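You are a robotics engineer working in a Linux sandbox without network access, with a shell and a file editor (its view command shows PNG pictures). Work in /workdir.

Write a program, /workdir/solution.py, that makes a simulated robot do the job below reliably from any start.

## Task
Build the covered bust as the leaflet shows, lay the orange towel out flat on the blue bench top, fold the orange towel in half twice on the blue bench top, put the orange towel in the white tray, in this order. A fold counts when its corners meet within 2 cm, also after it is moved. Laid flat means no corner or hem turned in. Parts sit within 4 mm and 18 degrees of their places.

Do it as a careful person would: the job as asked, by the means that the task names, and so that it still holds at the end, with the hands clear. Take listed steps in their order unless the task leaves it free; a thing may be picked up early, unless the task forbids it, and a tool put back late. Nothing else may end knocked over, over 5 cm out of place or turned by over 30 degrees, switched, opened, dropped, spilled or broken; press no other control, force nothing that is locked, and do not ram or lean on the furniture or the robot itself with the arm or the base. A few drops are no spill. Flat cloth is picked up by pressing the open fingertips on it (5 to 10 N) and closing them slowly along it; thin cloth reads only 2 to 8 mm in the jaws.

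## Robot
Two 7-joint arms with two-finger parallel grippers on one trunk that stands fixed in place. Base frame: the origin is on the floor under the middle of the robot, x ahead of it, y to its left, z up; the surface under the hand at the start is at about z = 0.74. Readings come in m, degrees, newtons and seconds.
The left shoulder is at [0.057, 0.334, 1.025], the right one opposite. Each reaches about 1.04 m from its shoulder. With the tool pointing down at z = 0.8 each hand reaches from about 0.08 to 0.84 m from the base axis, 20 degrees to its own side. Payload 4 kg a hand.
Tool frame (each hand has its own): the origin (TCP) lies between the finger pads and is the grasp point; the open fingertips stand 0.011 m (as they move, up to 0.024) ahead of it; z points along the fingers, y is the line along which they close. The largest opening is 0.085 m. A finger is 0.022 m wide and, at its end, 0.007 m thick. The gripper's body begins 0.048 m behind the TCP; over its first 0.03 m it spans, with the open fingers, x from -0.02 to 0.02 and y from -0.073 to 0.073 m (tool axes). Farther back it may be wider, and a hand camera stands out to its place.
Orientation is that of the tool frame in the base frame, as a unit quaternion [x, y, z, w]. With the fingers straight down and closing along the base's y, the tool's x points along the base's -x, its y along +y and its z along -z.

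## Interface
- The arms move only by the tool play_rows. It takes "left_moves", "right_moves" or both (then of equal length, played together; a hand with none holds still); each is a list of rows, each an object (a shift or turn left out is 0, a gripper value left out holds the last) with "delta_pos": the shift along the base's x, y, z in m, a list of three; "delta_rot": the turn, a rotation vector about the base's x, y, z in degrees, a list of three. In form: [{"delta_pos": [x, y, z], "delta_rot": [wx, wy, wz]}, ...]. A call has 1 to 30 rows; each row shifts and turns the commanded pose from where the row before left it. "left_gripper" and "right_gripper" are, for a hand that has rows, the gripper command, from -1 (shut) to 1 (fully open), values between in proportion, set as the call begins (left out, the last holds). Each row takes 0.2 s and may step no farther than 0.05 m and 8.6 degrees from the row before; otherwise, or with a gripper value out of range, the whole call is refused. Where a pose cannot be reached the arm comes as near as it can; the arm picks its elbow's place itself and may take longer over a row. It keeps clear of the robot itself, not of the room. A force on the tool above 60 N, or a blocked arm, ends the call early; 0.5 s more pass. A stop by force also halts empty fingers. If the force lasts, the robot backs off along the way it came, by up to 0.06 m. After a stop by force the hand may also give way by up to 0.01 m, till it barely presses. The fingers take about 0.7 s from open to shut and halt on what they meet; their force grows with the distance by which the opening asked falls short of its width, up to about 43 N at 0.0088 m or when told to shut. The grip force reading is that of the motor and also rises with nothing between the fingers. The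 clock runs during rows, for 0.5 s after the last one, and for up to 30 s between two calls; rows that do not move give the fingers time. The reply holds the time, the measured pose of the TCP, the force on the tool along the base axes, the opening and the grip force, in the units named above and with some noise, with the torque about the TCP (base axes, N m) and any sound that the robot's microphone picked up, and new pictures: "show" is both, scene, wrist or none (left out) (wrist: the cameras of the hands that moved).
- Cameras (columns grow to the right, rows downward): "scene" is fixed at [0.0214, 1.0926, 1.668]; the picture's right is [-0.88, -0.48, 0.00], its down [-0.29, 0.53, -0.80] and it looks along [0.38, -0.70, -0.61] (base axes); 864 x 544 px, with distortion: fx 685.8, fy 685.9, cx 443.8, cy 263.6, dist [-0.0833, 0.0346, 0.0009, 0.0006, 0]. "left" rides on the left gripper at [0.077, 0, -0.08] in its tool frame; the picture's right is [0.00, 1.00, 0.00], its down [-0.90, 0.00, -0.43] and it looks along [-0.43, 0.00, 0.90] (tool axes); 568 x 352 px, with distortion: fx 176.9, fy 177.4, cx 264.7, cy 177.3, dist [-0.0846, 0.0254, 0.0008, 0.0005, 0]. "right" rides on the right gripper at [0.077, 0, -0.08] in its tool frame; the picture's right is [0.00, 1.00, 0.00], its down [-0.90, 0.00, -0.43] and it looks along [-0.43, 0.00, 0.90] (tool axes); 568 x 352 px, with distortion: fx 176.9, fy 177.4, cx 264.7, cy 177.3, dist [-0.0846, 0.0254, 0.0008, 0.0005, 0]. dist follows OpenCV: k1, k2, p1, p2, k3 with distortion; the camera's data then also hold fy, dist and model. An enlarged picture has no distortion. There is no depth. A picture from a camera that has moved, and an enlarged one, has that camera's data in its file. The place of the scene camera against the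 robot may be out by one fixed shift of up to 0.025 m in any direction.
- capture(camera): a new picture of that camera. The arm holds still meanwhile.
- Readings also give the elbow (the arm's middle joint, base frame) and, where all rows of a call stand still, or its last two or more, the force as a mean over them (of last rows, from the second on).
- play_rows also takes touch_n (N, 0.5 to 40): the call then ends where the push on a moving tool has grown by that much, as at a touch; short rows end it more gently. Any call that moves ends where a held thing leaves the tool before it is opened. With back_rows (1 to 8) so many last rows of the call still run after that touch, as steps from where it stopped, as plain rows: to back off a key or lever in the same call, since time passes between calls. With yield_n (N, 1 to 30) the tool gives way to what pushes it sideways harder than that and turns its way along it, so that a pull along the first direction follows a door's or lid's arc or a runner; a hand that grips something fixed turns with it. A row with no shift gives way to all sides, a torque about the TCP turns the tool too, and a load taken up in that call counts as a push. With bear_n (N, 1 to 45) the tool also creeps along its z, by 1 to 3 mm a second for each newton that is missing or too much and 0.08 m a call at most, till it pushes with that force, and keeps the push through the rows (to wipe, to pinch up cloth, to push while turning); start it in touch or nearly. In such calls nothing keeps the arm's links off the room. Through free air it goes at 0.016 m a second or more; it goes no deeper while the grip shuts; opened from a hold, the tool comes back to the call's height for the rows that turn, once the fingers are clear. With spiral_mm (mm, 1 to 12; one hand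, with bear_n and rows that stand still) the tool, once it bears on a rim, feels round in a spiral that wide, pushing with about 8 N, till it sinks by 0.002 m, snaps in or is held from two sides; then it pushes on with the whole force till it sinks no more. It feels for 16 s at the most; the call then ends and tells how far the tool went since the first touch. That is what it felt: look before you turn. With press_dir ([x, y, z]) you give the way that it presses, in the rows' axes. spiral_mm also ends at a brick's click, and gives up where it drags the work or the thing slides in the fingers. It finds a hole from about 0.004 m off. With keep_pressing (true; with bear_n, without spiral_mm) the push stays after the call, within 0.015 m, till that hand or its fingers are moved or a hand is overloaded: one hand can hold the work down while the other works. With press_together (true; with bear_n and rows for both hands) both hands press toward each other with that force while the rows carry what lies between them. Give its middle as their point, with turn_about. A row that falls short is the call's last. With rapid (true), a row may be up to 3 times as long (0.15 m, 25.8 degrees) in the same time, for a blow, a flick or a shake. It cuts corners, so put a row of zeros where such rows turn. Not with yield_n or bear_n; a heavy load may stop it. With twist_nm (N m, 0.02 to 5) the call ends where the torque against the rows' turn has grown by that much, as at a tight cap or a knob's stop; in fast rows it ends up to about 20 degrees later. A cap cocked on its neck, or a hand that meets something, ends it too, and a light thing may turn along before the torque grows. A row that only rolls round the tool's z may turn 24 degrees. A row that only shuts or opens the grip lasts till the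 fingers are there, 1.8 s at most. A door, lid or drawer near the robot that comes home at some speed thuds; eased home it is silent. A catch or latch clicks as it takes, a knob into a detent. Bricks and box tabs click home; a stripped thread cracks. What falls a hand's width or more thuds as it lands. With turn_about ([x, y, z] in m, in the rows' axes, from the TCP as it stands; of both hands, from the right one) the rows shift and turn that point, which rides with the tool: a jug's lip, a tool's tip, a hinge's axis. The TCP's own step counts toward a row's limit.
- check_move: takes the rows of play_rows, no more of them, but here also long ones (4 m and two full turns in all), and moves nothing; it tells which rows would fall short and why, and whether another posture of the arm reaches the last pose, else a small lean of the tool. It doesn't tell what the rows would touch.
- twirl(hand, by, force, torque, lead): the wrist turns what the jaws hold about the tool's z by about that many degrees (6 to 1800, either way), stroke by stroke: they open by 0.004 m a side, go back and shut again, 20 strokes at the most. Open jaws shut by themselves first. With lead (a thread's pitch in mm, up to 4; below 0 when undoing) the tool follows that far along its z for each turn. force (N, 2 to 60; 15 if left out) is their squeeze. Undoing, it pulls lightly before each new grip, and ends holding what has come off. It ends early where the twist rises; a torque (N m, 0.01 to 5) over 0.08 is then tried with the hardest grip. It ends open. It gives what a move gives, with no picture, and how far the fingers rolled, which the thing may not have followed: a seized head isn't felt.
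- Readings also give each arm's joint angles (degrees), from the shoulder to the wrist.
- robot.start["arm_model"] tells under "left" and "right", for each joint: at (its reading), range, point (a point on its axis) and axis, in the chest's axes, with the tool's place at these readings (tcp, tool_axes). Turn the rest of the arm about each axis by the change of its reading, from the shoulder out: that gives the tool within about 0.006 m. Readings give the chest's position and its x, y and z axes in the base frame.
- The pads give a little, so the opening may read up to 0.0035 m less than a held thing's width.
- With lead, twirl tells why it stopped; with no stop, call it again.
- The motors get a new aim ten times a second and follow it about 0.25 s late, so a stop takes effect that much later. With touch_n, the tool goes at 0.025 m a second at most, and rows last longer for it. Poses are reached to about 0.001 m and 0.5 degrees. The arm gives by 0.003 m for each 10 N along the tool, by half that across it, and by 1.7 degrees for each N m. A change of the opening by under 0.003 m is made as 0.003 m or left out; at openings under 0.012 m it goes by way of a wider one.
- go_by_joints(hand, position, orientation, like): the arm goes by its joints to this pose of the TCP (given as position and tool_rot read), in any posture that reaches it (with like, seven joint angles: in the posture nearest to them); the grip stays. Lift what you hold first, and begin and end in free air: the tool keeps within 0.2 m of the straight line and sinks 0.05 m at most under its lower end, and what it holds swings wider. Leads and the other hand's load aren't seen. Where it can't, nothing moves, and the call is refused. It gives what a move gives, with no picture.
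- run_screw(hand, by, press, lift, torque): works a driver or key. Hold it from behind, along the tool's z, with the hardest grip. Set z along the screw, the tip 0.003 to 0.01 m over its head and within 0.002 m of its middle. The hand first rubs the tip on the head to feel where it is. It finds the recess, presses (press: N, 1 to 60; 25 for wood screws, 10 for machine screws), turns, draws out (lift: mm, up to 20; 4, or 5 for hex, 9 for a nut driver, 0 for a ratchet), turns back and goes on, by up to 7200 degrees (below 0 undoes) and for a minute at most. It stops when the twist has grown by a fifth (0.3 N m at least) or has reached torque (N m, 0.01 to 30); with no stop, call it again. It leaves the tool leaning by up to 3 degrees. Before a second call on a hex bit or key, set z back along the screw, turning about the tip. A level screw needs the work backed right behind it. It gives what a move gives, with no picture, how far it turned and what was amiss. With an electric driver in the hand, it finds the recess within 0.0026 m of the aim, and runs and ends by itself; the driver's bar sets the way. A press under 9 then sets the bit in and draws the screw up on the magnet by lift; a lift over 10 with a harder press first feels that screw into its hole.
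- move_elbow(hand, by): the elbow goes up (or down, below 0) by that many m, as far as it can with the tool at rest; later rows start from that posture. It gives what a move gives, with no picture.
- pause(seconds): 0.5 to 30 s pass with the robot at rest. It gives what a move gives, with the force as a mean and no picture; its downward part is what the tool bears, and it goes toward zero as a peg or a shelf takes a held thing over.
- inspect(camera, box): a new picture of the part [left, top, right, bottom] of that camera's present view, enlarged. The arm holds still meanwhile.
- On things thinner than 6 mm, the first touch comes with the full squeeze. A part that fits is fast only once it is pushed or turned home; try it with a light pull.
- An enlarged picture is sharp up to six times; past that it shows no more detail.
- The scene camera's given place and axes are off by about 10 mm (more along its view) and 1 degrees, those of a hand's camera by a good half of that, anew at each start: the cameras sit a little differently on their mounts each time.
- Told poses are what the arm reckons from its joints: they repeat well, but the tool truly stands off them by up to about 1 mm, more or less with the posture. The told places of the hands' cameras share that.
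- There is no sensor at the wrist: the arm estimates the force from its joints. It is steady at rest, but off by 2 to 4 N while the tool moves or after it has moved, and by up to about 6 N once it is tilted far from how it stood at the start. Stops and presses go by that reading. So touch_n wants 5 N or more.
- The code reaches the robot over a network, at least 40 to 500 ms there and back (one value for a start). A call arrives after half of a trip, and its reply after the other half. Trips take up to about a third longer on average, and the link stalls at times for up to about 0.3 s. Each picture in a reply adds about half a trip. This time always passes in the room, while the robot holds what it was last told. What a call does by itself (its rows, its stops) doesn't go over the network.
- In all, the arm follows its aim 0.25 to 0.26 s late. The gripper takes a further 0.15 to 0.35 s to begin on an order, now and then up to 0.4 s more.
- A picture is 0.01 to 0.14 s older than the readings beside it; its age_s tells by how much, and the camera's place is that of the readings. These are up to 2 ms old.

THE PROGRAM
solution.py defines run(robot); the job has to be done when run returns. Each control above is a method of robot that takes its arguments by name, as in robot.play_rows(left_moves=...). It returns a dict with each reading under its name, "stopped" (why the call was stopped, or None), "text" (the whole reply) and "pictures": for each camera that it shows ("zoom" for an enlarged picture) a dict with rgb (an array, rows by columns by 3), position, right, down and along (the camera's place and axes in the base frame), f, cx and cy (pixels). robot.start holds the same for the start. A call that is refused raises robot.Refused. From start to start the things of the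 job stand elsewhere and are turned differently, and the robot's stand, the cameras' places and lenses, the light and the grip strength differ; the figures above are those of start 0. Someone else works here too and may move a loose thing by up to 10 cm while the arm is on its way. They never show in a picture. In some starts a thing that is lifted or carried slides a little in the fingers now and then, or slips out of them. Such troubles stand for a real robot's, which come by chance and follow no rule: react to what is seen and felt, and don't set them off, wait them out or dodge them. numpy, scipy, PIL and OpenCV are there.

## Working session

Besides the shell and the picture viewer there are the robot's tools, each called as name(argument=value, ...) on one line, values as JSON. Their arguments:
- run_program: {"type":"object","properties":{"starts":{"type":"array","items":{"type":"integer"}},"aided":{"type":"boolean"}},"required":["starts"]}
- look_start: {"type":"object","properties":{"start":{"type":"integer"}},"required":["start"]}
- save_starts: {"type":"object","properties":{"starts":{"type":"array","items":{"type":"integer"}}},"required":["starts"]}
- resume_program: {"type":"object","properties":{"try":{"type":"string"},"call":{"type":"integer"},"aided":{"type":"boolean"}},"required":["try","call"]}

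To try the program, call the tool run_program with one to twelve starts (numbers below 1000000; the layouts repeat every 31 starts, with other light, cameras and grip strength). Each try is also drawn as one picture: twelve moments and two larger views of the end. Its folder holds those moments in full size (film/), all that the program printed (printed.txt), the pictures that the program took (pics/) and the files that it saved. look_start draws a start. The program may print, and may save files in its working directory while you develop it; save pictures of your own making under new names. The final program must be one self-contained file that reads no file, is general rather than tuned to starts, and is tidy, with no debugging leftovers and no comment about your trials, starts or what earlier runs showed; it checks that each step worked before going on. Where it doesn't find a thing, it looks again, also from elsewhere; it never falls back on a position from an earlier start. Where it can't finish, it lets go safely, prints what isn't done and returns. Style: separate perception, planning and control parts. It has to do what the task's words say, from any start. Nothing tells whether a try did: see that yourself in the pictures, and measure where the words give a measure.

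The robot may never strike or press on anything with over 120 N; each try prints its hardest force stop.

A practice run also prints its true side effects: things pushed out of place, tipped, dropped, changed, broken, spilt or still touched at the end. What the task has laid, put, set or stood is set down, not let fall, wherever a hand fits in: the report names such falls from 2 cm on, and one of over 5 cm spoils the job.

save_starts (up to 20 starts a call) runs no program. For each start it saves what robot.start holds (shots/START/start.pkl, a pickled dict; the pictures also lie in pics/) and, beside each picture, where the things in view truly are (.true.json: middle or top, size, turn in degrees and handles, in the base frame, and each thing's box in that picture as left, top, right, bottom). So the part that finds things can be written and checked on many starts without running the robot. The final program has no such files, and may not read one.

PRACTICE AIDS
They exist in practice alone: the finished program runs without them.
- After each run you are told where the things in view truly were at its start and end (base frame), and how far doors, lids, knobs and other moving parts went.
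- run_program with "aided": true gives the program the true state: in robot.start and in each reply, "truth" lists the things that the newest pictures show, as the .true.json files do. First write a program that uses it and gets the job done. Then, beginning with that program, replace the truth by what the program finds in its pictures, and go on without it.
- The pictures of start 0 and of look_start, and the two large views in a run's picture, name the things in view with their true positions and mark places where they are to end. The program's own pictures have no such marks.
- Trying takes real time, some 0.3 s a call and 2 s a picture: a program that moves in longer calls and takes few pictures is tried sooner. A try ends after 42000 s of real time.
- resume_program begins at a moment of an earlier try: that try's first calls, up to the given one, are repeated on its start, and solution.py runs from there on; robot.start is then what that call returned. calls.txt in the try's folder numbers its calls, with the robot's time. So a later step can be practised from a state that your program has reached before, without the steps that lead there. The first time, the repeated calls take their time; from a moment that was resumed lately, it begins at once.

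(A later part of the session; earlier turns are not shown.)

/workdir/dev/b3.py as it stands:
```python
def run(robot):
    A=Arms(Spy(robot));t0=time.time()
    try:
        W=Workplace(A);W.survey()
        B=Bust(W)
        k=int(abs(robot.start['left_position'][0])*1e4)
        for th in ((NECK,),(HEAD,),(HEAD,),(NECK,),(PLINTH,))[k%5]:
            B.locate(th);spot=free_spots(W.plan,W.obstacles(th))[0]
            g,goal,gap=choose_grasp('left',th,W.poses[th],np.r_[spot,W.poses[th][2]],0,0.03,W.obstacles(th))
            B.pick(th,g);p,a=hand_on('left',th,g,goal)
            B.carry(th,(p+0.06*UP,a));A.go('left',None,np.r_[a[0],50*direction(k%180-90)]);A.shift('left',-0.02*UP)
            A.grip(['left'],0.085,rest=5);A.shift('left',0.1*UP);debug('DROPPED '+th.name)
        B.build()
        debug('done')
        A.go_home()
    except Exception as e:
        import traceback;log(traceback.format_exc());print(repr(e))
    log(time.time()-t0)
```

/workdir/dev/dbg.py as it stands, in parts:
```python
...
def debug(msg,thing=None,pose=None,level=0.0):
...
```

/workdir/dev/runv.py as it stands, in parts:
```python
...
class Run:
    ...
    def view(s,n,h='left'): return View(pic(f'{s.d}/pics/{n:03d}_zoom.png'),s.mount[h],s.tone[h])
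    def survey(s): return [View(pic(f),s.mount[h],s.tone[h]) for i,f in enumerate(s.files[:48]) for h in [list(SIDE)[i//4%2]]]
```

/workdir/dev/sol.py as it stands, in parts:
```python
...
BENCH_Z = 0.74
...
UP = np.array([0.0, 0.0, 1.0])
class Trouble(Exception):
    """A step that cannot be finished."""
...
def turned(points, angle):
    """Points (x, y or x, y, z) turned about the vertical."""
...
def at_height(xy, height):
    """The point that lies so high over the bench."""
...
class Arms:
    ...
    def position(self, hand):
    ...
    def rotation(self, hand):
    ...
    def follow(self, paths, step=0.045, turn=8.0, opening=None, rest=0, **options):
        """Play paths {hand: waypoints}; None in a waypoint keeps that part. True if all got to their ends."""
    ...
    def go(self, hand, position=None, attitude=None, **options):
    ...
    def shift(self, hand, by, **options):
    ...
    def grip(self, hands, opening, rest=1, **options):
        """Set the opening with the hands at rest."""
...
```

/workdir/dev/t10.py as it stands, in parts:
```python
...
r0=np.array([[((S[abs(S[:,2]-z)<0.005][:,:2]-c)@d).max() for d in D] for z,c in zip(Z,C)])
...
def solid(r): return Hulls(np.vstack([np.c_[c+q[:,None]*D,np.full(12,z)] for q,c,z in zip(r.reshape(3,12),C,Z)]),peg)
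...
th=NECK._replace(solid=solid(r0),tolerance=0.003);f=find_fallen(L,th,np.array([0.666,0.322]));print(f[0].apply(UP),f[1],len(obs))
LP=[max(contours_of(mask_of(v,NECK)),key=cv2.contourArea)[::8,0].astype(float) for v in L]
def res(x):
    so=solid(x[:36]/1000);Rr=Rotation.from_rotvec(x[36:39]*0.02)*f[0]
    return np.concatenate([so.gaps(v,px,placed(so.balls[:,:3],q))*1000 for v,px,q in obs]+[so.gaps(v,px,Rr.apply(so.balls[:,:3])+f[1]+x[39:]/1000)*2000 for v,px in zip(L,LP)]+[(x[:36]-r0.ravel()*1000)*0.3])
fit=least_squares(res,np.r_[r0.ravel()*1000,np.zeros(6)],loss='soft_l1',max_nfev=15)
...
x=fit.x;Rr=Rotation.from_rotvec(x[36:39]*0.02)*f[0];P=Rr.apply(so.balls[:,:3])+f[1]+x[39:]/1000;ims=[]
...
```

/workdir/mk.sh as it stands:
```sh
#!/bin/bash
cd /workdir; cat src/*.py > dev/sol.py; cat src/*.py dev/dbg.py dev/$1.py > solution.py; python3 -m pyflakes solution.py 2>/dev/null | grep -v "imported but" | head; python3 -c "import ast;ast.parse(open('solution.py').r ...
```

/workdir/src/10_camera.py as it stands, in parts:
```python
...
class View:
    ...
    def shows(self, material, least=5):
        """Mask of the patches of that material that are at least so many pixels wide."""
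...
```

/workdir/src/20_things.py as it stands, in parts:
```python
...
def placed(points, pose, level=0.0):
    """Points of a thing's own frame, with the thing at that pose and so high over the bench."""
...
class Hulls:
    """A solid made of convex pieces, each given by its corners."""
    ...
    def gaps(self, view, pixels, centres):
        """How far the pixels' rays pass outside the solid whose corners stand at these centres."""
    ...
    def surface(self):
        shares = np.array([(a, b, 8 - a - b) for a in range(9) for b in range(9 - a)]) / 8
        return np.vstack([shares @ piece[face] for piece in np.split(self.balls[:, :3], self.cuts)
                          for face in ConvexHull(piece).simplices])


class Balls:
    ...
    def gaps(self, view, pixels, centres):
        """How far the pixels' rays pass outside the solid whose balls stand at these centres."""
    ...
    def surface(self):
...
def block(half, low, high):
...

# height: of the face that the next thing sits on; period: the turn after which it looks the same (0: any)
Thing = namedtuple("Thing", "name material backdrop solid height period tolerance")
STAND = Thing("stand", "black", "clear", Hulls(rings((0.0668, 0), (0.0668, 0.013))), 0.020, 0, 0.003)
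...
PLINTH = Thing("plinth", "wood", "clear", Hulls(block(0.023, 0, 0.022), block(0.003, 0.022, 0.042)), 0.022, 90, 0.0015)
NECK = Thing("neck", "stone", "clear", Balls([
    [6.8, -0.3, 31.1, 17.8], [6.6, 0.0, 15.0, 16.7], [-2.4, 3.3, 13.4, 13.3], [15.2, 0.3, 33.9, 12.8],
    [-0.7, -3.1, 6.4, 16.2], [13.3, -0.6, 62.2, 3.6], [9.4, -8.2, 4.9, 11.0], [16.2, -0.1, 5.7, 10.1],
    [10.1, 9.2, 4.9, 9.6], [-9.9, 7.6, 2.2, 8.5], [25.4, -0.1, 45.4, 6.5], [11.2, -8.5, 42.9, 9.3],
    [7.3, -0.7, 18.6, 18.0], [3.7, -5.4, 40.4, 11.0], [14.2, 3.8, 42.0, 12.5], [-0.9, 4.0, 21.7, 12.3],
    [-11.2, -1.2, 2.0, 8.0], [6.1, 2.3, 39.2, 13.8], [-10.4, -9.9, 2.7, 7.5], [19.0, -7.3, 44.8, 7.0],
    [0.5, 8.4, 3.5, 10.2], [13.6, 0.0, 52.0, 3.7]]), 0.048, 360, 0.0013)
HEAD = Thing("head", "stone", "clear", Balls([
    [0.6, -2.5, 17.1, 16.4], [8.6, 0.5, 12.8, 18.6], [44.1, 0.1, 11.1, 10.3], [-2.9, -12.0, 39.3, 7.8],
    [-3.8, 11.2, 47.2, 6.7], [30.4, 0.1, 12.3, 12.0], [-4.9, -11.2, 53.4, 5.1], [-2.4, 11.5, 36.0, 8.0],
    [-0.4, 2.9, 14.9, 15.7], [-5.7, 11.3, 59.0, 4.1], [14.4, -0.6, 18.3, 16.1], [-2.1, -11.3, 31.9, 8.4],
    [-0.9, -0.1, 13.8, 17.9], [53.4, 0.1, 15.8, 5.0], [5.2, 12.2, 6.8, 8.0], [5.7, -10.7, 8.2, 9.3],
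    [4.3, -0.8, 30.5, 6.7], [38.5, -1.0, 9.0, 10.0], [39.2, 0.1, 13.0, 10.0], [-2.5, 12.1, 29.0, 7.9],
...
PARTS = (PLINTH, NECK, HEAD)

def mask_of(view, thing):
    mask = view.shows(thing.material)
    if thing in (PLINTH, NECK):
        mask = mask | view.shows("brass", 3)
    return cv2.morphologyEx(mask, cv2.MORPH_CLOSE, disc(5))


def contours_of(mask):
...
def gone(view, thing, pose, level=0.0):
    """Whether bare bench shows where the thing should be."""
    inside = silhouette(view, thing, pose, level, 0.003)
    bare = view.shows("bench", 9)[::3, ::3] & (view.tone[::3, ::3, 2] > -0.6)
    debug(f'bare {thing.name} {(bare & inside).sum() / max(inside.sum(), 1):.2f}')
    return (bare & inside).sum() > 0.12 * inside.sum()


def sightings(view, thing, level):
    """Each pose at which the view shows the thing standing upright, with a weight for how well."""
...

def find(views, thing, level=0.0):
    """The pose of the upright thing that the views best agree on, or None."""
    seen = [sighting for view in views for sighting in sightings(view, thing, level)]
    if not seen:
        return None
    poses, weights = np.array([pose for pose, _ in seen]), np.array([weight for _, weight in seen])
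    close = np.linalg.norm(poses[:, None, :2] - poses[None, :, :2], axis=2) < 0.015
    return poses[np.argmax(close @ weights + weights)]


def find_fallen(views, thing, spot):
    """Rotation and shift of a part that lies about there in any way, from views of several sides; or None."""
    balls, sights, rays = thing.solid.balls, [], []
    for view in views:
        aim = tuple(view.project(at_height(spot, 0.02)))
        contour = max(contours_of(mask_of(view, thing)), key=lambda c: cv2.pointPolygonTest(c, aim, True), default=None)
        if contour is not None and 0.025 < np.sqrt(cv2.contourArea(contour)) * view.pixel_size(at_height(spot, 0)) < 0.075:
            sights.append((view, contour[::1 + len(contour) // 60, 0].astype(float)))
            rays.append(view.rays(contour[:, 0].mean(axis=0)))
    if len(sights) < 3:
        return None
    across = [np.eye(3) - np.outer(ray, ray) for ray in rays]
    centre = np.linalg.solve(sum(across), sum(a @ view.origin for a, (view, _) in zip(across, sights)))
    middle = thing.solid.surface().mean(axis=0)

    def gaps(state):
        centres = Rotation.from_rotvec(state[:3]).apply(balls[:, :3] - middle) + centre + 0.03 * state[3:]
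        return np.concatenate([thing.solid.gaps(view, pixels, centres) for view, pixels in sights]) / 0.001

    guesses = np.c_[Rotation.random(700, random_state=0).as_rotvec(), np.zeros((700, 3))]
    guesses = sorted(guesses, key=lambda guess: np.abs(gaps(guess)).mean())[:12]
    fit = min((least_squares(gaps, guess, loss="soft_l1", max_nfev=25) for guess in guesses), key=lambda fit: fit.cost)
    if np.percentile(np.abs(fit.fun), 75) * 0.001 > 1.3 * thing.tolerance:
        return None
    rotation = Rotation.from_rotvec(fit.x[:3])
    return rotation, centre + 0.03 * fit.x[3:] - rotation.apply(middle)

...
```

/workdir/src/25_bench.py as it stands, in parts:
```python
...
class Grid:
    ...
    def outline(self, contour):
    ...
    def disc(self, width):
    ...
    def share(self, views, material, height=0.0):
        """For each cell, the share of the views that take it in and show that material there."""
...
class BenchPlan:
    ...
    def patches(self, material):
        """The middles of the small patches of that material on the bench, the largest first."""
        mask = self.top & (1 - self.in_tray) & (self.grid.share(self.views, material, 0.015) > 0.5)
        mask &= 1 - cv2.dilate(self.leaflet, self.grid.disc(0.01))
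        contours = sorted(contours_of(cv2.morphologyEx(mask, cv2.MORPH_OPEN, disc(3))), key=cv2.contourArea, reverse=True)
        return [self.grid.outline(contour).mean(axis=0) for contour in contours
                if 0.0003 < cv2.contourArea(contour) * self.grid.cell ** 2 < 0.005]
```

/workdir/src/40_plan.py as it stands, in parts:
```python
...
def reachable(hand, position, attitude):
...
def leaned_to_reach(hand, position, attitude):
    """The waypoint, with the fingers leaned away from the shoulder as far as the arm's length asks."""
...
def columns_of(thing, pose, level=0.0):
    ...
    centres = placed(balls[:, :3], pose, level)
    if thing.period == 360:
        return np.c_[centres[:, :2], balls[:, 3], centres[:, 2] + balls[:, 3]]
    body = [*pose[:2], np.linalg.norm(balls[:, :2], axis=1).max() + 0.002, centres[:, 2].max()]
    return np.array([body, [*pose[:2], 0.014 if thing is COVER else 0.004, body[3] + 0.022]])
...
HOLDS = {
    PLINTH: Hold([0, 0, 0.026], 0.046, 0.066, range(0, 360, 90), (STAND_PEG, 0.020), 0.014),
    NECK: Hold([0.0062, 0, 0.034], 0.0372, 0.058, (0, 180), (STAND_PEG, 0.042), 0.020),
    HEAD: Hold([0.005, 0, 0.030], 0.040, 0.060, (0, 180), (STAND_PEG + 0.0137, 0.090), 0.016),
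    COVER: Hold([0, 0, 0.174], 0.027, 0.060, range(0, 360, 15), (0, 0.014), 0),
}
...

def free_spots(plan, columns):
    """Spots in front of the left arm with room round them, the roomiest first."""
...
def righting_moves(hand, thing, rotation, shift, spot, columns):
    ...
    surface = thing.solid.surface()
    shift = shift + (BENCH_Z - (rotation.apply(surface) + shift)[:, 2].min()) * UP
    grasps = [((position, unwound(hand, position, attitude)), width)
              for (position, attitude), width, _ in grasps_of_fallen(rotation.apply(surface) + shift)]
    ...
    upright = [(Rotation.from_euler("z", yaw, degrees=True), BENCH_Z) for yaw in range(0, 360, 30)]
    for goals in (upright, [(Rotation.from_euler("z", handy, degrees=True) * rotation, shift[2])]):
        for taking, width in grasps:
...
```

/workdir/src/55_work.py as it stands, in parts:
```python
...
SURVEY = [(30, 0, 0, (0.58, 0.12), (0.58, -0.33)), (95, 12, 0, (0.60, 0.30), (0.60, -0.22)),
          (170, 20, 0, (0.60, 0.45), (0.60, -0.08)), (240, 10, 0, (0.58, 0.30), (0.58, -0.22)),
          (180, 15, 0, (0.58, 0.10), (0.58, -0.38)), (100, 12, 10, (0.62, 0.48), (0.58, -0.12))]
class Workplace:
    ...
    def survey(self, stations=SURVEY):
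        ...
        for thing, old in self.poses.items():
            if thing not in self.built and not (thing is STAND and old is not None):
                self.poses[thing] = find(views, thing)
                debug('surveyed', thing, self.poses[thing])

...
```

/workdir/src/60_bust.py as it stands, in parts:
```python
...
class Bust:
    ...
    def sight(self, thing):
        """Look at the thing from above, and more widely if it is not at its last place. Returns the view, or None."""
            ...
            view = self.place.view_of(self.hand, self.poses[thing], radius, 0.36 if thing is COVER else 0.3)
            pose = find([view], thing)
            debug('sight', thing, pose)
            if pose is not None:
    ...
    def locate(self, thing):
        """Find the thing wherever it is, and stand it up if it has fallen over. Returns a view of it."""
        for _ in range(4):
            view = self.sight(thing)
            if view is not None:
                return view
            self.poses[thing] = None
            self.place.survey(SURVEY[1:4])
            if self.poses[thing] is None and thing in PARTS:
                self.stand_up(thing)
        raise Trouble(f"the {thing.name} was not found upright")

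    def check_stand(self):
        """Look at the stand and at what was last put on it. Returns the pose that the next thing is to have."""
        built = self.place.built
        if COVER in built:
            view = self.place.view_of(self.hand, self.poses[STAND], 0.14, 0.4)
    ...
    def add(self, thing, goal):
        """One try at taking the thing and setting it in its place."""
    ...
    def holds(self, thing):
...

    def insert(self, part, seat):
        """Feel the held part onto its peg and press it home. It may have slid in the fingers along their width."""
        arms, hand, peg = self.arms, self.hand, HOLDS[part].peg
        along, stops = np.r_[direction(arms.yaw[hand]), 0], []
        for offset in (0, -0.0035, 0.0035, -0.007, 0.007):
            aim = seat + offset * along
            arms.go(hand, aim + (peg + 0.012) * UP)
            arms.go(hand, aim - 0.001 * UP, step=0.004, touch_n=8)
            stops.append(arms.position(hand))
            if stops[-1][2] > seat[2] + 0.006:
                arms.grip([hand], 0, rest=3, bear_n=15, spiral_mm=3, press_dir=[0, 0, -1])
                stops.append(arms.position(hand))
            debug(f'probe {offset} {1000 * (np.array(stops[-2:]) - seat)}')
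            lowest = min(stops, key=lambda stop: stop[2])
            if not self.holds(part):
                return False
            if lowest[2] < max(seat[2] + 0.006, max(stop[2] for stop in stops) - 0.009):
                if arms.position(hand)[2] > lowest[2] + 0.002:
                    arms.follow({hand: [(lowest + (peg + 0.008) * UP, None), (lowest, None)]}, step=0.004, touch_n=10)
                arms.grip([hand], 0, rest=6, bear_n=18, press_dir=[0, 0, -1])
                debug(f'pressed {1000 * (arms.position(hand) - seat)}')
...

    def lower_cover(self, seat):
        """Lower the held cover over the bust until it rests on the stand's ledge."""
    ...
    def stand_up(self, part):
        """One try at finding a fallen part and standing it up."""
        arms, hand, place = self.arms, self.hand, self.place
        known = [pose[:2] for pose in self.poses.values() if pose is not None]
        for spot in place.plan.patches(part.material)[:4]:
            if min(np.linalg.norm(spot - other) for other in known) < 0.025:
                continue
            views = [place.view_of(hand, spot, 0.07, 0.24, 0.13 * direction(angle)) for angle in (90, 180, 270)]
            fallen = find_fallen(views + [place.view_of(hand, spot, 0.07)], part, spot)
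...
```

```bash
cd /workdir; python3 - <<'EOF'
p='src/20_things.py';s=open(p).read()
s=s.replace('''def mask_of(view, thing):
    mask = view.shows(thing.material)
    if thing in (PLINTH, NECK):
''','''def mask_of(view, thing, least=5):
    mask = view.shows(thing.material, least)
    if thing.name in ("plinth", "neck"):
''')
s=s.replace("contour = max(contours_of(mask_of(view, thing)), key=lambda c: cv2.pointPolygonTest(c, aim, True), default=None)","contour = max(contours_of(mask_of(view, thing, 11)), key=lambda c: cv2.pointPolygonTest(c, aim, True), default=None)")
open(p,'w').write(s)
EOF
./mk.sh b3; cd dev; python3 - <<'EOF'
s=open('t10.py').read()
s=s.replace("LP=[max(contours_of(mask_of(v,NECK))","LP=[max(contours_of(mask_of(v,NECK,11))")
s=s.replace("def res(x):",'''so=solid(r0);best=[]
for a in range(0,360,30):
    R0=Rotation.align_vectors([[-0.95,0.3,0]],[[0,0,1]])[0]*Rotation.from_euler('z',a,degrees=True);t0=np.array([0.652,0.32,0.779])-R0.apply([0.007,0,0.024])
    g=least_squares(lambda x:np.concatenate([so.gaps(v,px,(Rotation.from_rotvec(x[:3]*0.02)*R0).apply(so.balls[:,:3])+t0+x[3:]/1000)*1000 for v,px in zip(L,LP)]),np.zeros(6),loss='soft_l1')
    best.append((g.cost,Rotation.from_rotvec(g.x[:3]*0.02)*R0,t0+g.x[3:]/1000))
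best.sort(key=lambda b:b[0]);print([(round(b[0]),(b[1].apply(UP)*10).round()) for b in best]);f=best[0][1:]
def res(x):''').replace("(x[:36]-r0.ravel()*1000)*0.3","(x[:36]-r0.ravel()*1000)*0.3,(x[:36].reshape(3,12)-x[:36].reshape(3,12)[:,-np.arange(12)]).ravel()*0.5")
open('t10.py','w').write(s)
EOF
python3 t10.py
```

```text
[-1.   0.3 -0. ] [0.7 0.3 0.8] 60
[(67, array([-10.,   3.,  -0.])), (67, array([-10.,   3.,  -0.])), (67, array([-10.,   3.,  -0.])), (67, array([-10.,   3.,  -0.])), (68, array([-10.,   3.,  -0.])), (180, array([-10.,   2.,  -1.])), (297, array([-8.,  5., -0.])), (307, array([-9.,  3., -1.])), (331, array([-8.,  6., -1.])), (331, array([-8.,  6., -1.])), (398, array([-9.,  4., -1.])), (398, array([-9.,  5., -1.]))]
[0.5 1.  1.6]
[[[24.7, 0.0], [19.6, 9.0], [14.2, 17.7], [4.0, 17.8], [-6.0, 17.4], [-17.7, 12.5], [-18.7, 0.0], [-18.0, -12.7], [-6.4, -17.9], [4.0, -17.8], [14.4, -18.0], [20.6, -9.6]], [[25.3, 0.0], [23.0, 9.3], [15.9, 15.3], [7.0, 18.5], [-2.5, 16.4], [-12.6, 11.3], [-14.2, 0.0], [-11.5, -10.7], [-3.1, -17.4], [7.0, -18.2], [15.9, -15.5], [23.1, -9.3]], [[32.6, 0.0], [26.4, 8.3], [20.0, 13.8], [12.0, 16.1], [4.0, 13.8], [-4.3, 9.4], [-3.8, 0.0], [-4.5, -9.5], [3.9, -14.1], [12.0, -16.2], [20.0, -13.8], [26.3, -8.2]]]
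```

View /workdir/view/a.png

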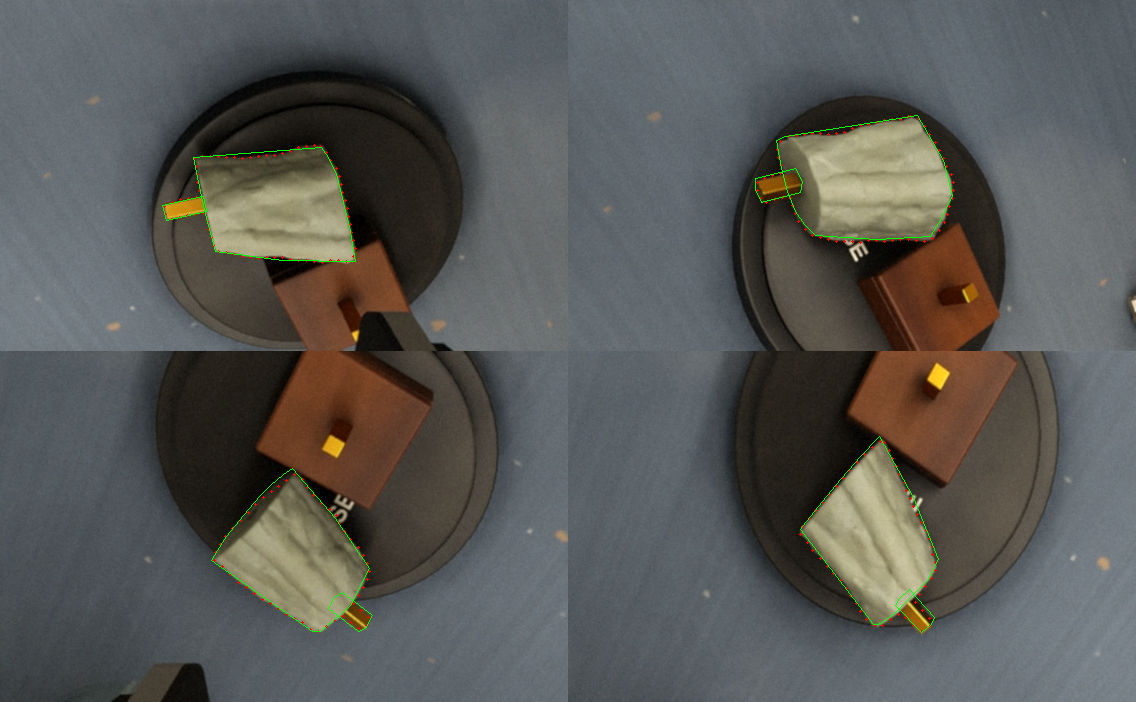

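```bash
cd /workdir; python3 - <<'EOF'
p='src/20_things.py';s=open(p).read()
a=s.index('NECK = Thing(');b=s.index('HEAD = Thing(')
s=s[:a]+'''NECK = Thing("neck", "stone", "clear", Hulls(
    np.vstack([mirrored(0, [(24.7, 0), (20.1, 9.3), (14.3, 17.8), (-6.2, 17.7), (-17.8, 12.6), (-18.7, 0)]),
               mirrored(0.024, [(23.0, 9.3), (7.0, 18.4), (-12.0, 11.0)]),
               mirrored(0.048, [(32.6, 0), (26.4, 8.3), (20.0, 13.8), (12.0, 16.2), (4.0, 14.0), (-4.4, 9.5)])]),
    np.add(block(0.003, 0.048, 0.064), [0.0137, 0, 0])), 0.048, 360, 0.0016)
'''+s[b:]
s=s.replace('''# height: of the face''','''def mirrored(height, half):
    """Corners of a level section that is alike on both sides, from those of one side in millimetres."""
    return [[x / 1000, side * y / 1000, height] for x, y in half for side in (1, -1)]


# height: of the face''')
s=s.replace('''0.0013)


PARTS''','''0.0013)
PARTS''')
s=s.replace('''def find(views, thing, level=0.0):
    """The pose of the upright thing that the views best agree on, or None."""
    seen = [sighting for view in views for sighting in sightings(view, thing, level)]
''','''def find(views, thing, level=0.0, taken=()):
    """The pose of the upright thing that the views best agree on, or None. Other things stand at the taken poses."""
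    seen = [(pose, weight) for view in views for pose, weight in sightings(view, thing, level)
            if all(np.linalg.norm(pose[:2] - other[:2]) > 0.03 for other in taken)]
''')
s=s.replace('''    guesses = sorted(guesses, key=lambda guess: np.abs(gaps(guess)).mean())[:12]''','''    guesses = sorted(guesses, key=lambda guess: np.abs(gaps(guess)).mean())[:20]''')
s=s.replace('''    middle = thing.solid.surface().mean(axis=0)
''','''    middle = np.median(thing.solid.surface(), axis=0)
''')
s=s.replace('''        shares = np.array([(a, b, 8 - a - b) for a in range(9) for b in range(9 - a)]) / 8
        return np.vstack([shares @ piece[face] for piece in np.split(self.balls[:, :3], self.cuts)
                          for face in ConvexHull(piece).simplices])
''','''        shares = np.array([(a, b, 20 - a - b) for a in range(21) for b in range(21 - a)]) / 20
        points = np.vstack([shares @ piece[face] for piece in np.split(self.balls[:, :3], self.cuts)
                            for face in ConvexHull(piece).simplices])
        return points[np.unique(np.round(points / 0.0025), axis=0, return_index=True)[1]]
''')
s=s.replace("return (bare & inside).sum() > 0.12 * inside.sum()","return (bare & inside).sum() > 0.2 * inside.sum()")
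open(p,'w').write(s)

p='src/25_bench.py';s=open(p).read()
s=s.replace('''        """The middles of the small patches of that material on the bench, the largest first."""
        mask = self.top & (1 - self.in_tray) & (self.grid.share(self.views, material, 0.015) > 0.5)
        mask &= 1 - cv2.dilate(self.leaflet, self.grid.disc(0.01))
        contours = sorted(contours_of(cv2.morphologyEx(mask, cv2.MORPH_OPEN, disc(3))), key=cv2.contourArea, reverse=True)
        return [self.grid.outline(contour).mean(axis=0) for contour in contours
''','''        """The middles of the small patches of that material on the bench."""
        mask = cv2.erode(self.top, disc(5)) & (self.grid.share(self.views, material, 0.015) > 0.5)
        mask &= 1 - (self.in_tray | cv2.dilate(self.leaflet, disc(3)))
        return [self.grid.outline(contour).mean(axis=0) for contour in contours_of(cv2.morphologyEx(mask, cv2.MORPH_OPEN, disc(3)))
''')
open(p,'w').write(s)

p='src/40_plan.py';s=open(p).read()
s=s.replace('''    if thing.period == 360:
        return np.c_[centres[:, :2], balls[:, 3], centres[:, 2] + balls[:, 3]]
''','''    if thing is HEAD:
        return np.c_[centres[:, :2], balls[:, 3], centres[:, 2] + balls[:, 3]]
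    if thing is NECK:
        return np.c_[placed([[-0.002, 0, 0], [0.014, 0, 0]], pose)[:, :2], [0.02, 0.019], BENCH_Z + level + np.array([0.048, 0.064])]
''')
s=s.replace('''    shift = shift + (BENCH_Z - (rotation.apply(surface) + shift)[:, 2].min()) * UP
''','')
s=s.replace('''    for goals in (upright, [(Rotation.from_euler("z", handy, degrees=True) * rotation, shift[2])]):''','''    lying = [(Rotation.from_euler("z", handy, degrees=True) * rotation, BENCH_Z - rotation.apply(surface)[:, 2].min())]
    for goals in (upright, lying):''')
s=s.replace('''def free_spots(plan''','''def probe_offsets():
    """Offsets (along and across the fingers' width) at which to feel for a peg, the likeliest first."""
    offsets = 0.0022 * np.array([(i + j / 2, 0.866 * j) for i in range(-5, 6) for j in range(-3, 4)])
    odds = np.linalg.norm(offsets / [0.007, 0.005], axis=1)
    return offsets[np.argsort(odds)][:np.sum(odds < 1)]


def free_spots(plan''')
open(p,'w').write(s)

p='src/60_bust.py';s=open(p).read()
a=s.index('    def insert(');b=s.index('    def lower_cover(')
s=s[:a]+'''    def insert(self, part, seat):
        """Feel for the peg with the held part, straight down so as not to tip it, and press it home."""
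        arms, hand = self.arms, self.hand
        clear = seat[2] + HOLDS[part].peg + 0.008
        for offset in turned(probe_offsets(), arms.yaw[hand]):
            arms.follow({hand: [(np.r_[spot, clear], None) for spot in (arms.position(hand)[:2], seat[:2] + offset)]}, rest=1)
            arms.go(hand, np.r_[seat[:2] + offset, seat[2] - 0.001], step=0.002, touch_n=7)
            debug(f'probe {offset * 1000} {1000 * (arms.position(hand) - seat)}')
            if not self.holds(part):
                return False
            if arms.position(hand)[2] < seat[2] + HOLDS[part].peg - 0.004:
                arms.grip([hand], 0, rest=6, bear_n=18, press_dir=[0, 0, -1])
                debug(f'pressed {1000 * (arms.position(hand) - seat)}')
                if abs(arms.position(hand)[2] - seat[2]) < 0.008:
                    return True
            clear = max(arms.position(hand)[2], seat[2] + HOLDS[part].peg) + 0.004
        arms.go(hand, np.r_[arms.position(hand)[:2], clear + 0.01])
        return False

'''+s[b:]
s=s.replace('''            pose = find([view], thing)
''','''            others = [pose for other, pose in self.poses.items()
                      if other in PARTS and other not in (thing, *self.place.built) and pose is not None]
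            pose = find([view], thing, taken=others)
''')
s=s.replace('''        for _ in range(4):
            view = self.sight(thing)
            if view is not None:
                return view
            self.poses[thing] = None
            self.place.survey(SURVEY[1:4])
            if self.poses[thing] is None and thing in PARTS:
                self.stand_up(thing)
        raise Trouble(f"the {thing.name} was not found upright")
''','''        view = self.sight(thing)
        for _ in range(3):
            if view is None:
                self.place.survey(SURVEY[1:4])
                view = self.sight(thing)
            if view is None and thing in PARTS:
                self.poses[thing] = None
                self.stand_up(thing)
                view = self.sight(thing)
        if view is None:
            raise Trouble(f"the {thing.name} was not found upright")
        return view
''')
s=s.replace('''        known = [pose[:2] for pose in self.poses.values() if pose is not None]
        for spot in place.plan.patches(part.material)[:4]:
            if min(np.linalg.norm(spot - other) for other in known) < 0.025:
                continue
''','''        for spot in sorted(place.plan.patches(part.material), key=lambda spot: np.linalg.norm(spot - [0.5, 0.25]))[:4]:
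            if not reachable(hand, *leaned_to_reach(hand, at_height(spot, 0.1), np.array([120.0, 0, 0]))):
                continue
''')
open(p,'w').write(s)
p='src/55_work.py';s=open(p).read()
s=s.replace('''            if thing not in self.built and not (thing is STAND and old is not None):
                self.poses[thing] = find(views, thing)
''','''            if thing is STAND and old is not None:
                found = find(views, thing)
                old[:2] = old[:2] if found is None else found[:2]
            elif thing not in self.built:
                self.poses[thing] = find(views, thing)
''')
open(p,'w').write(s)
EOF
sed -i 's/for th in ((NECK,),(HEAD,),(HEAD,),(NECK,),(PLINTH,))\[k%5\]/for th in (NECK,)/; s/50\*direction(k%180-90)/55*direction(k%120-60)/' dev/b3.py; ./mk.sh b3; cd dev; python3 - <<'EOF'
from runv import *
np.set_printoptions(precision=2,suppress=True)
R=Run('017_start0');import time;t0=time.time()
f=find_fallen([R.view(n) for n in(175,177,179,181)],NECK,np.array([0.666,0.322]));print(f[0].apply(UP),f[1],time.time()-t0,len(probe_offsets()),len(NECK.solid.surface()),len(PLINTH.solid.surface()))
print(find_fallen([R.view(n) for n in(175,177,179,181)],HEAD,np.array([0.666,0.322])))
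EOF
```

```text
[-0.97  0.24 -0.03] [0.68 0.31 0.78] 1.0304760932922363 29 1540 1363
None
```

run_program(starts=[1,2,6,10,11,19], aided=true)

```text
start 1: the program ran to its end; ended at 304 s after 197 calls; force stops 0; side effects: none; picture: runs/018_start1/film.png
truly, at the start (base frame, m): walnut plinth middle [0.424, 0.153, 0.761], turned -116.0 degrees; grey bust neck middle [0.521, 0.388, 0.772], turned -122.0 degrees; grey bust head middle [0.532, 0.096, 0.773], turned 123.0 degrees; clear dust cover middle [0.708, 0.323, 0.825], turned -138.0 degrees; orange towel middle [0.571, -0.214, 0.759], its own corners [[0.532, -0.182, 0.741], [0.63, -0.111, 0.754], [0.62, -0.21, 0.769], [0.516, -0.348, 0.741]], 30% lying open; blue bench top top [0.72, -0.15, 0.74], turned -90.0 degrees; white tray top [0.56, -0.52, 0.744], turned -90.0 degrees; bust stand middle [0.665, 0.14, 0.757], turned -90.0 degrees; white tray middle [0.56, -0.52, 0.755], turned -90.0 degrees; leaflet middle [0.876, -0.218, 0.873], turned -78.0 degrees
truly, at the end (base frame, m): walnut plinth middle [0.666, 0.117, 0.781], turned -90.0 degrees; grey bust neck middle [0.666, 0.122, 0.814], turned -90.0 degrees; grey bust head middle [0.666, 0.148, 0.863], turned -91.0 degrees; clear dust cover middle [0.665, 0.142, 0.839], turned -135.0 degrees; orange towel middle [0.571, -0.214, 0.759], its own corners [[0.532, -0.182, 0.741], [0.63, -0.111, 0.754], [0.62, -0.21, 0.769], [0.516, -0.348, 0.741]], 30% lying open; blue bench top top [0.72, -0.15, 0.74], turned -90.0 degrees; white tray top [0.56, -0.52, 0.744], turned -90.0 degrees; white tray middle [0.56, -0.52, 0.755], turned -90.0 degrees

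start 2: the program ran to its end; ended at 262 s after 146 calls; force stops 0; side effects: none; picture: runs/018_start2/film.png
truly, at the start (base frame, m): walnut plinth middle [0.529, 0.041, 0.761], turned 63.0 degrees; grey bust neck middle [0.482, -0.082, 0.772], turned -139.0 degrees; grey bust head middle [0.544, 0.184, 0.773], turned 48.0 degrees; clear dust cover middle [0.771, 0.335, 0.825], turned -172.0 degrees; orange towel middle [0.677, -0.173, 0.76], its own corners [[0.634, -0.127, 0.743], [0.724, -0.065, 0.76], [0.81, -0.209, 0.753], [0.608, -0.3, 0.741]], 32% lying open; blue bench top top [0.77, -0.15, 0.74], turned -90.0 degrees; white tray top [0.61, -0.52, 0.744], turned -90.0 degrees; bust stand middle [0.715, 0.14, 0.757], turned -90.0 degrees; white tray middle [0.61, -0.52, 0.755], turned -90.0 degrees
truly, at the end (base frame, m): walnut plinth middle [0.716, 0.118, 0.781], turned 90.0 degrees; grey bust neck middle [0.716, 0.123, 0.814], turned -93.0 degrees; grey bust head middle [0.717, 0.15, 0.863], turned -91.0 degrees; clear dust cover middle [0.716, 0.14, 0.839], turned -173.0 degrees; orange towel middle [0.677, -0.173, 0.76], its own corners [[0.634, -0.127, 0.743], [0.724, -0.065, 0.76], [0.81, -0.209, 0.753], [0.608, -0.3, 0.741]], 32% lying open; blue bench top top [0.77, -0.15, 0.74], turned -90.0 degrees; white tray top [0.61, -0.52, 0.744], turned -90.0 degrees

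start 6: the program ran to its end; ended at 498 s after 310 calls; force stops 0; side effects: none; picture: runs/018_start6/film.png
truly, at the start (base frame, m): walnut plinth middle [0.42, 0.542, 0.761], turned -26.0 degrees; grey bust neck middle [0.59, 0.495, 0.772], turned 21.0 degrees; grey bust head middle [0.543, 0.291, 0.773], turned -93.0 degrees; clear dust cover middle [0.74, 0.471, 0.825], turned 166.0 degrees; orange towel middle [0.669, -0.003, 0.76], its own corners [[0.632, 0.027, 0.741], [0.718, 0.101, 0.759], [0.723, -0.003, 0.758], [0.605, -0.134, 0.741]], 30% lying open; blue bench top top [0.72, 0.0, 0.74], turned -90.0 degrees; white tray top [0.56, -0.37, 0.744], turned -90.0 degrees; bust stand middle [0.665, 0.29, 0.757], turned -90.0 degrees; white tray middle [0.56, -0.37, 0.755], turned -90.0 degrees
truly, at the end (base frame, m): walnut plinth middle [0.665, 0.268, 0.781], turned -2.0 degrees; grey bust neck middle [0.665, 0.274, 0.814], turned -93.0 degrees; grey bust head middle [0.666, 0.299, 0.863], turned -90.0 degrees; clear dust cover middle [0.665, 0.288, 0.839], turned 165.0 degrees; orange towel middle [0.665, 0.005, 0.757], its own corners [[0.631, 0.034, 0.741], [0.722, 0.1, 0.757], [0.724, 0.004, 0.754], [0.591, -0.126, 0.741]], 31% lying open; blue bench top top [0.72, 0.0, 0.74], turned -90.0 degrees; white tray top [0.56, -0.37, 0.744], turned -90.0 degrees; white tray middle [0.56, -0.37, 0.755], turned -90.0 degrees; bust stand middle [0.665, 0.29, 0.757], turned -90.0 degrees

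start 10: the program ran to its end; ended at 299 s after 199 calls; force stops 0; side effects: none; picture: runs/018_start10/film.png
truly, at the start (base frame, m): walnut plinth middle [0.436, 0.472, 0.761], turned -32.0 degrees; grey bust neck middle [0.614, 0.114, 0.772], turned -28.0 degrees; grey bust head middle [0.477, 0.072, 0.773], turned 123.0 degrees; clear dust cover middle [0.721, 0.448, 0.825], turned 96.0 degrees; orange towel middle [0.652, -0.021, 0.756], its own corners [[0.615, 0.015, 0.741], [0.714, 0.072, 0.753], [0.715, -0.016, 0.748], [0.584, -0.163, 0.741]], 33% lying open; white tray top [0.56, -0.37, 0.744], turned -90.0 degrees; bust stand middle [0.665, 0.29, 0.757], turned -90.0 degrees; white tray middle [0.56, -0.37, 0.755], turned -90.0 degrees
truly, at the end (base frame, m): walnut plinth middle [0.665, 0.268, 0.781], turned 0.0 degrees; grey bust neck middle [0.665, 0.273, 0.814], turned -91.0 degrees; grey bust head middle [0.665, 0.299, 0.863], turned -90.0 degrees; clear dust cover middle [0.664, 0.291, 0.839], turned 95.0 degrees; orange towel middle [0.652, -0.021, 0.756], its own corners [[0.615, 0.015, 0.741], [0.714, 0.072, 0.753], [0.715, -0.016, 0.748], [0.584, -0.163, 0.741]], 33% lying open; blue bench top top [0.72, 0.0, 0.74], turned -90.0 degrees; white tray top [0.56, -0.37, 0.744], turned -90.0 degrees; white tray middle [0.56, -0.37, 0.755], turned -90.0 degrees; bust stand middle [0.665, 0.29, 0.757], turned -90.0 degrees

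start 11: the program ran to its end; ended at 556 s after 337 calls; force stops 0; side effects: none; picture: runs/018_start11/film.png
truly, at the start (base frame, m): walnut plinth middle [0.427, 0.291, 0.761], turned -64.0 degrees; grey bust neck middle [0.509, 0.335, 0.772], turned -102.0 degrees; grey bust head middle [0.476, 0.161, 0.773], turned -6.0 degrees; clear dust cover middle [0.632, 0.376, 0.825], turned 82.0 degrees; orange towel middle [0.659, -0.127, 0.758], its own corners [[0.638, -0.073, 0.741], [0.754, -0.086, 0.767], [0.705, -0.148, 0.751], [0.541, -0.203, 0.741]], 29% lying open; blue bench top top [0.72, -0.1, 0.74], turned -90.0 degrees; white tray top [0.56, -0.47, 0.744], turned -90.0 degrees; bust stand middle [0.665, 0.19, 0.757], turned -90.0 degrees
truly, at the end (base frame, m): walnut plinth middle [0.666, 0.168, 0.781], turned -2.0 degrees; grey bust neck middle [0.666, 0.173, 0.814], turned -93.0 degrees; grey bust head middle [0.667, 0.198, 0.863], turned -91.0 degrees; clear dust cover middle [0.664, 0.19, 0.839], turned 81.0 degrees; orange towel middle [0.659, -0.127, 0.758], its own corners [[0.638, -0.073, 0.741], [0.754, -0.086, 0.767], [0.705, -0.148, 0.751], [0.541, -0.203, 0.741]], 29% lying open; blue bench top top [0.72, -0.1, 0.74], turned -90.0 degrees; white tray top [0.56, -0.47, 0.744], turned -90.0 degrees; white tray middle [0.56, -0.47, 0.755], turned -90.0 degrees

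start 19: the program ran to its end; ended at 675 s after 390 calls; force stops 0; side effects: none; picture: runs/018_start19/film.png
truly, at the start (base frame, m): walnut plinth middle [0.44, 0.299, 0.761], turned 96.0 degrees; grey bust neck middle [0.49, 0.057, 0.772], turned 28.0 degrees; grey bust head middle [0.643, 0.008, 0.773], turned 115.0 degrees; clear dust cover middle [0.599, 0.302, 0.825], turned -73.0 degrees; orange towel middle [0.677, -0.194, 0.756], its own corners [[0.636, -0.161, 0.741], [0.724, -0.086, 0.757], [0.723, -0.206, 0.779], [0.623, -0.326, 0.741]], 32% lying open; blue bench top top [0.72, -0.15, 0.74], turned -90.0 degrees; white tray top [0.56, -0.52, 0.744], turned -90.0 degrees; bust stand middle [0.665, 0.14, 0.757], turned -90.0 degrees; white tray middle [0.56, -0.52, 0.755], turned -90.0 degrees
truly, at the end (base frame, m): walnut plinth middle [0.666, 0.116, 0.781], turned 89.0 degrees; grey bust neck middle [0.667, 0.121, 0.814], turned -91.0 degrees; grey bust head middle [0.667, 0.147, 0.863], turned -91.0 degrees; clear dust cover middle [0.665, 0.14, 0.839], turned -74.0 degrees; orange towel middle [0.677, -0.194, 0.756], its own corners [[0.636, -0.161, 0.741], [0.724, -0.086, 0.757], [0.723, -0.206, 0.779], [0.623, -0.326, 0.741]], 32% lying open; blue bench top top [0.72, -0.15, 0.74], turned -90.0 degrees; white tray top [0.56, -0.52, 0.744], turned -90.0 degrees; white tray middle [0.56, -0.52, 0.755], turned -90.0 degrees
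```

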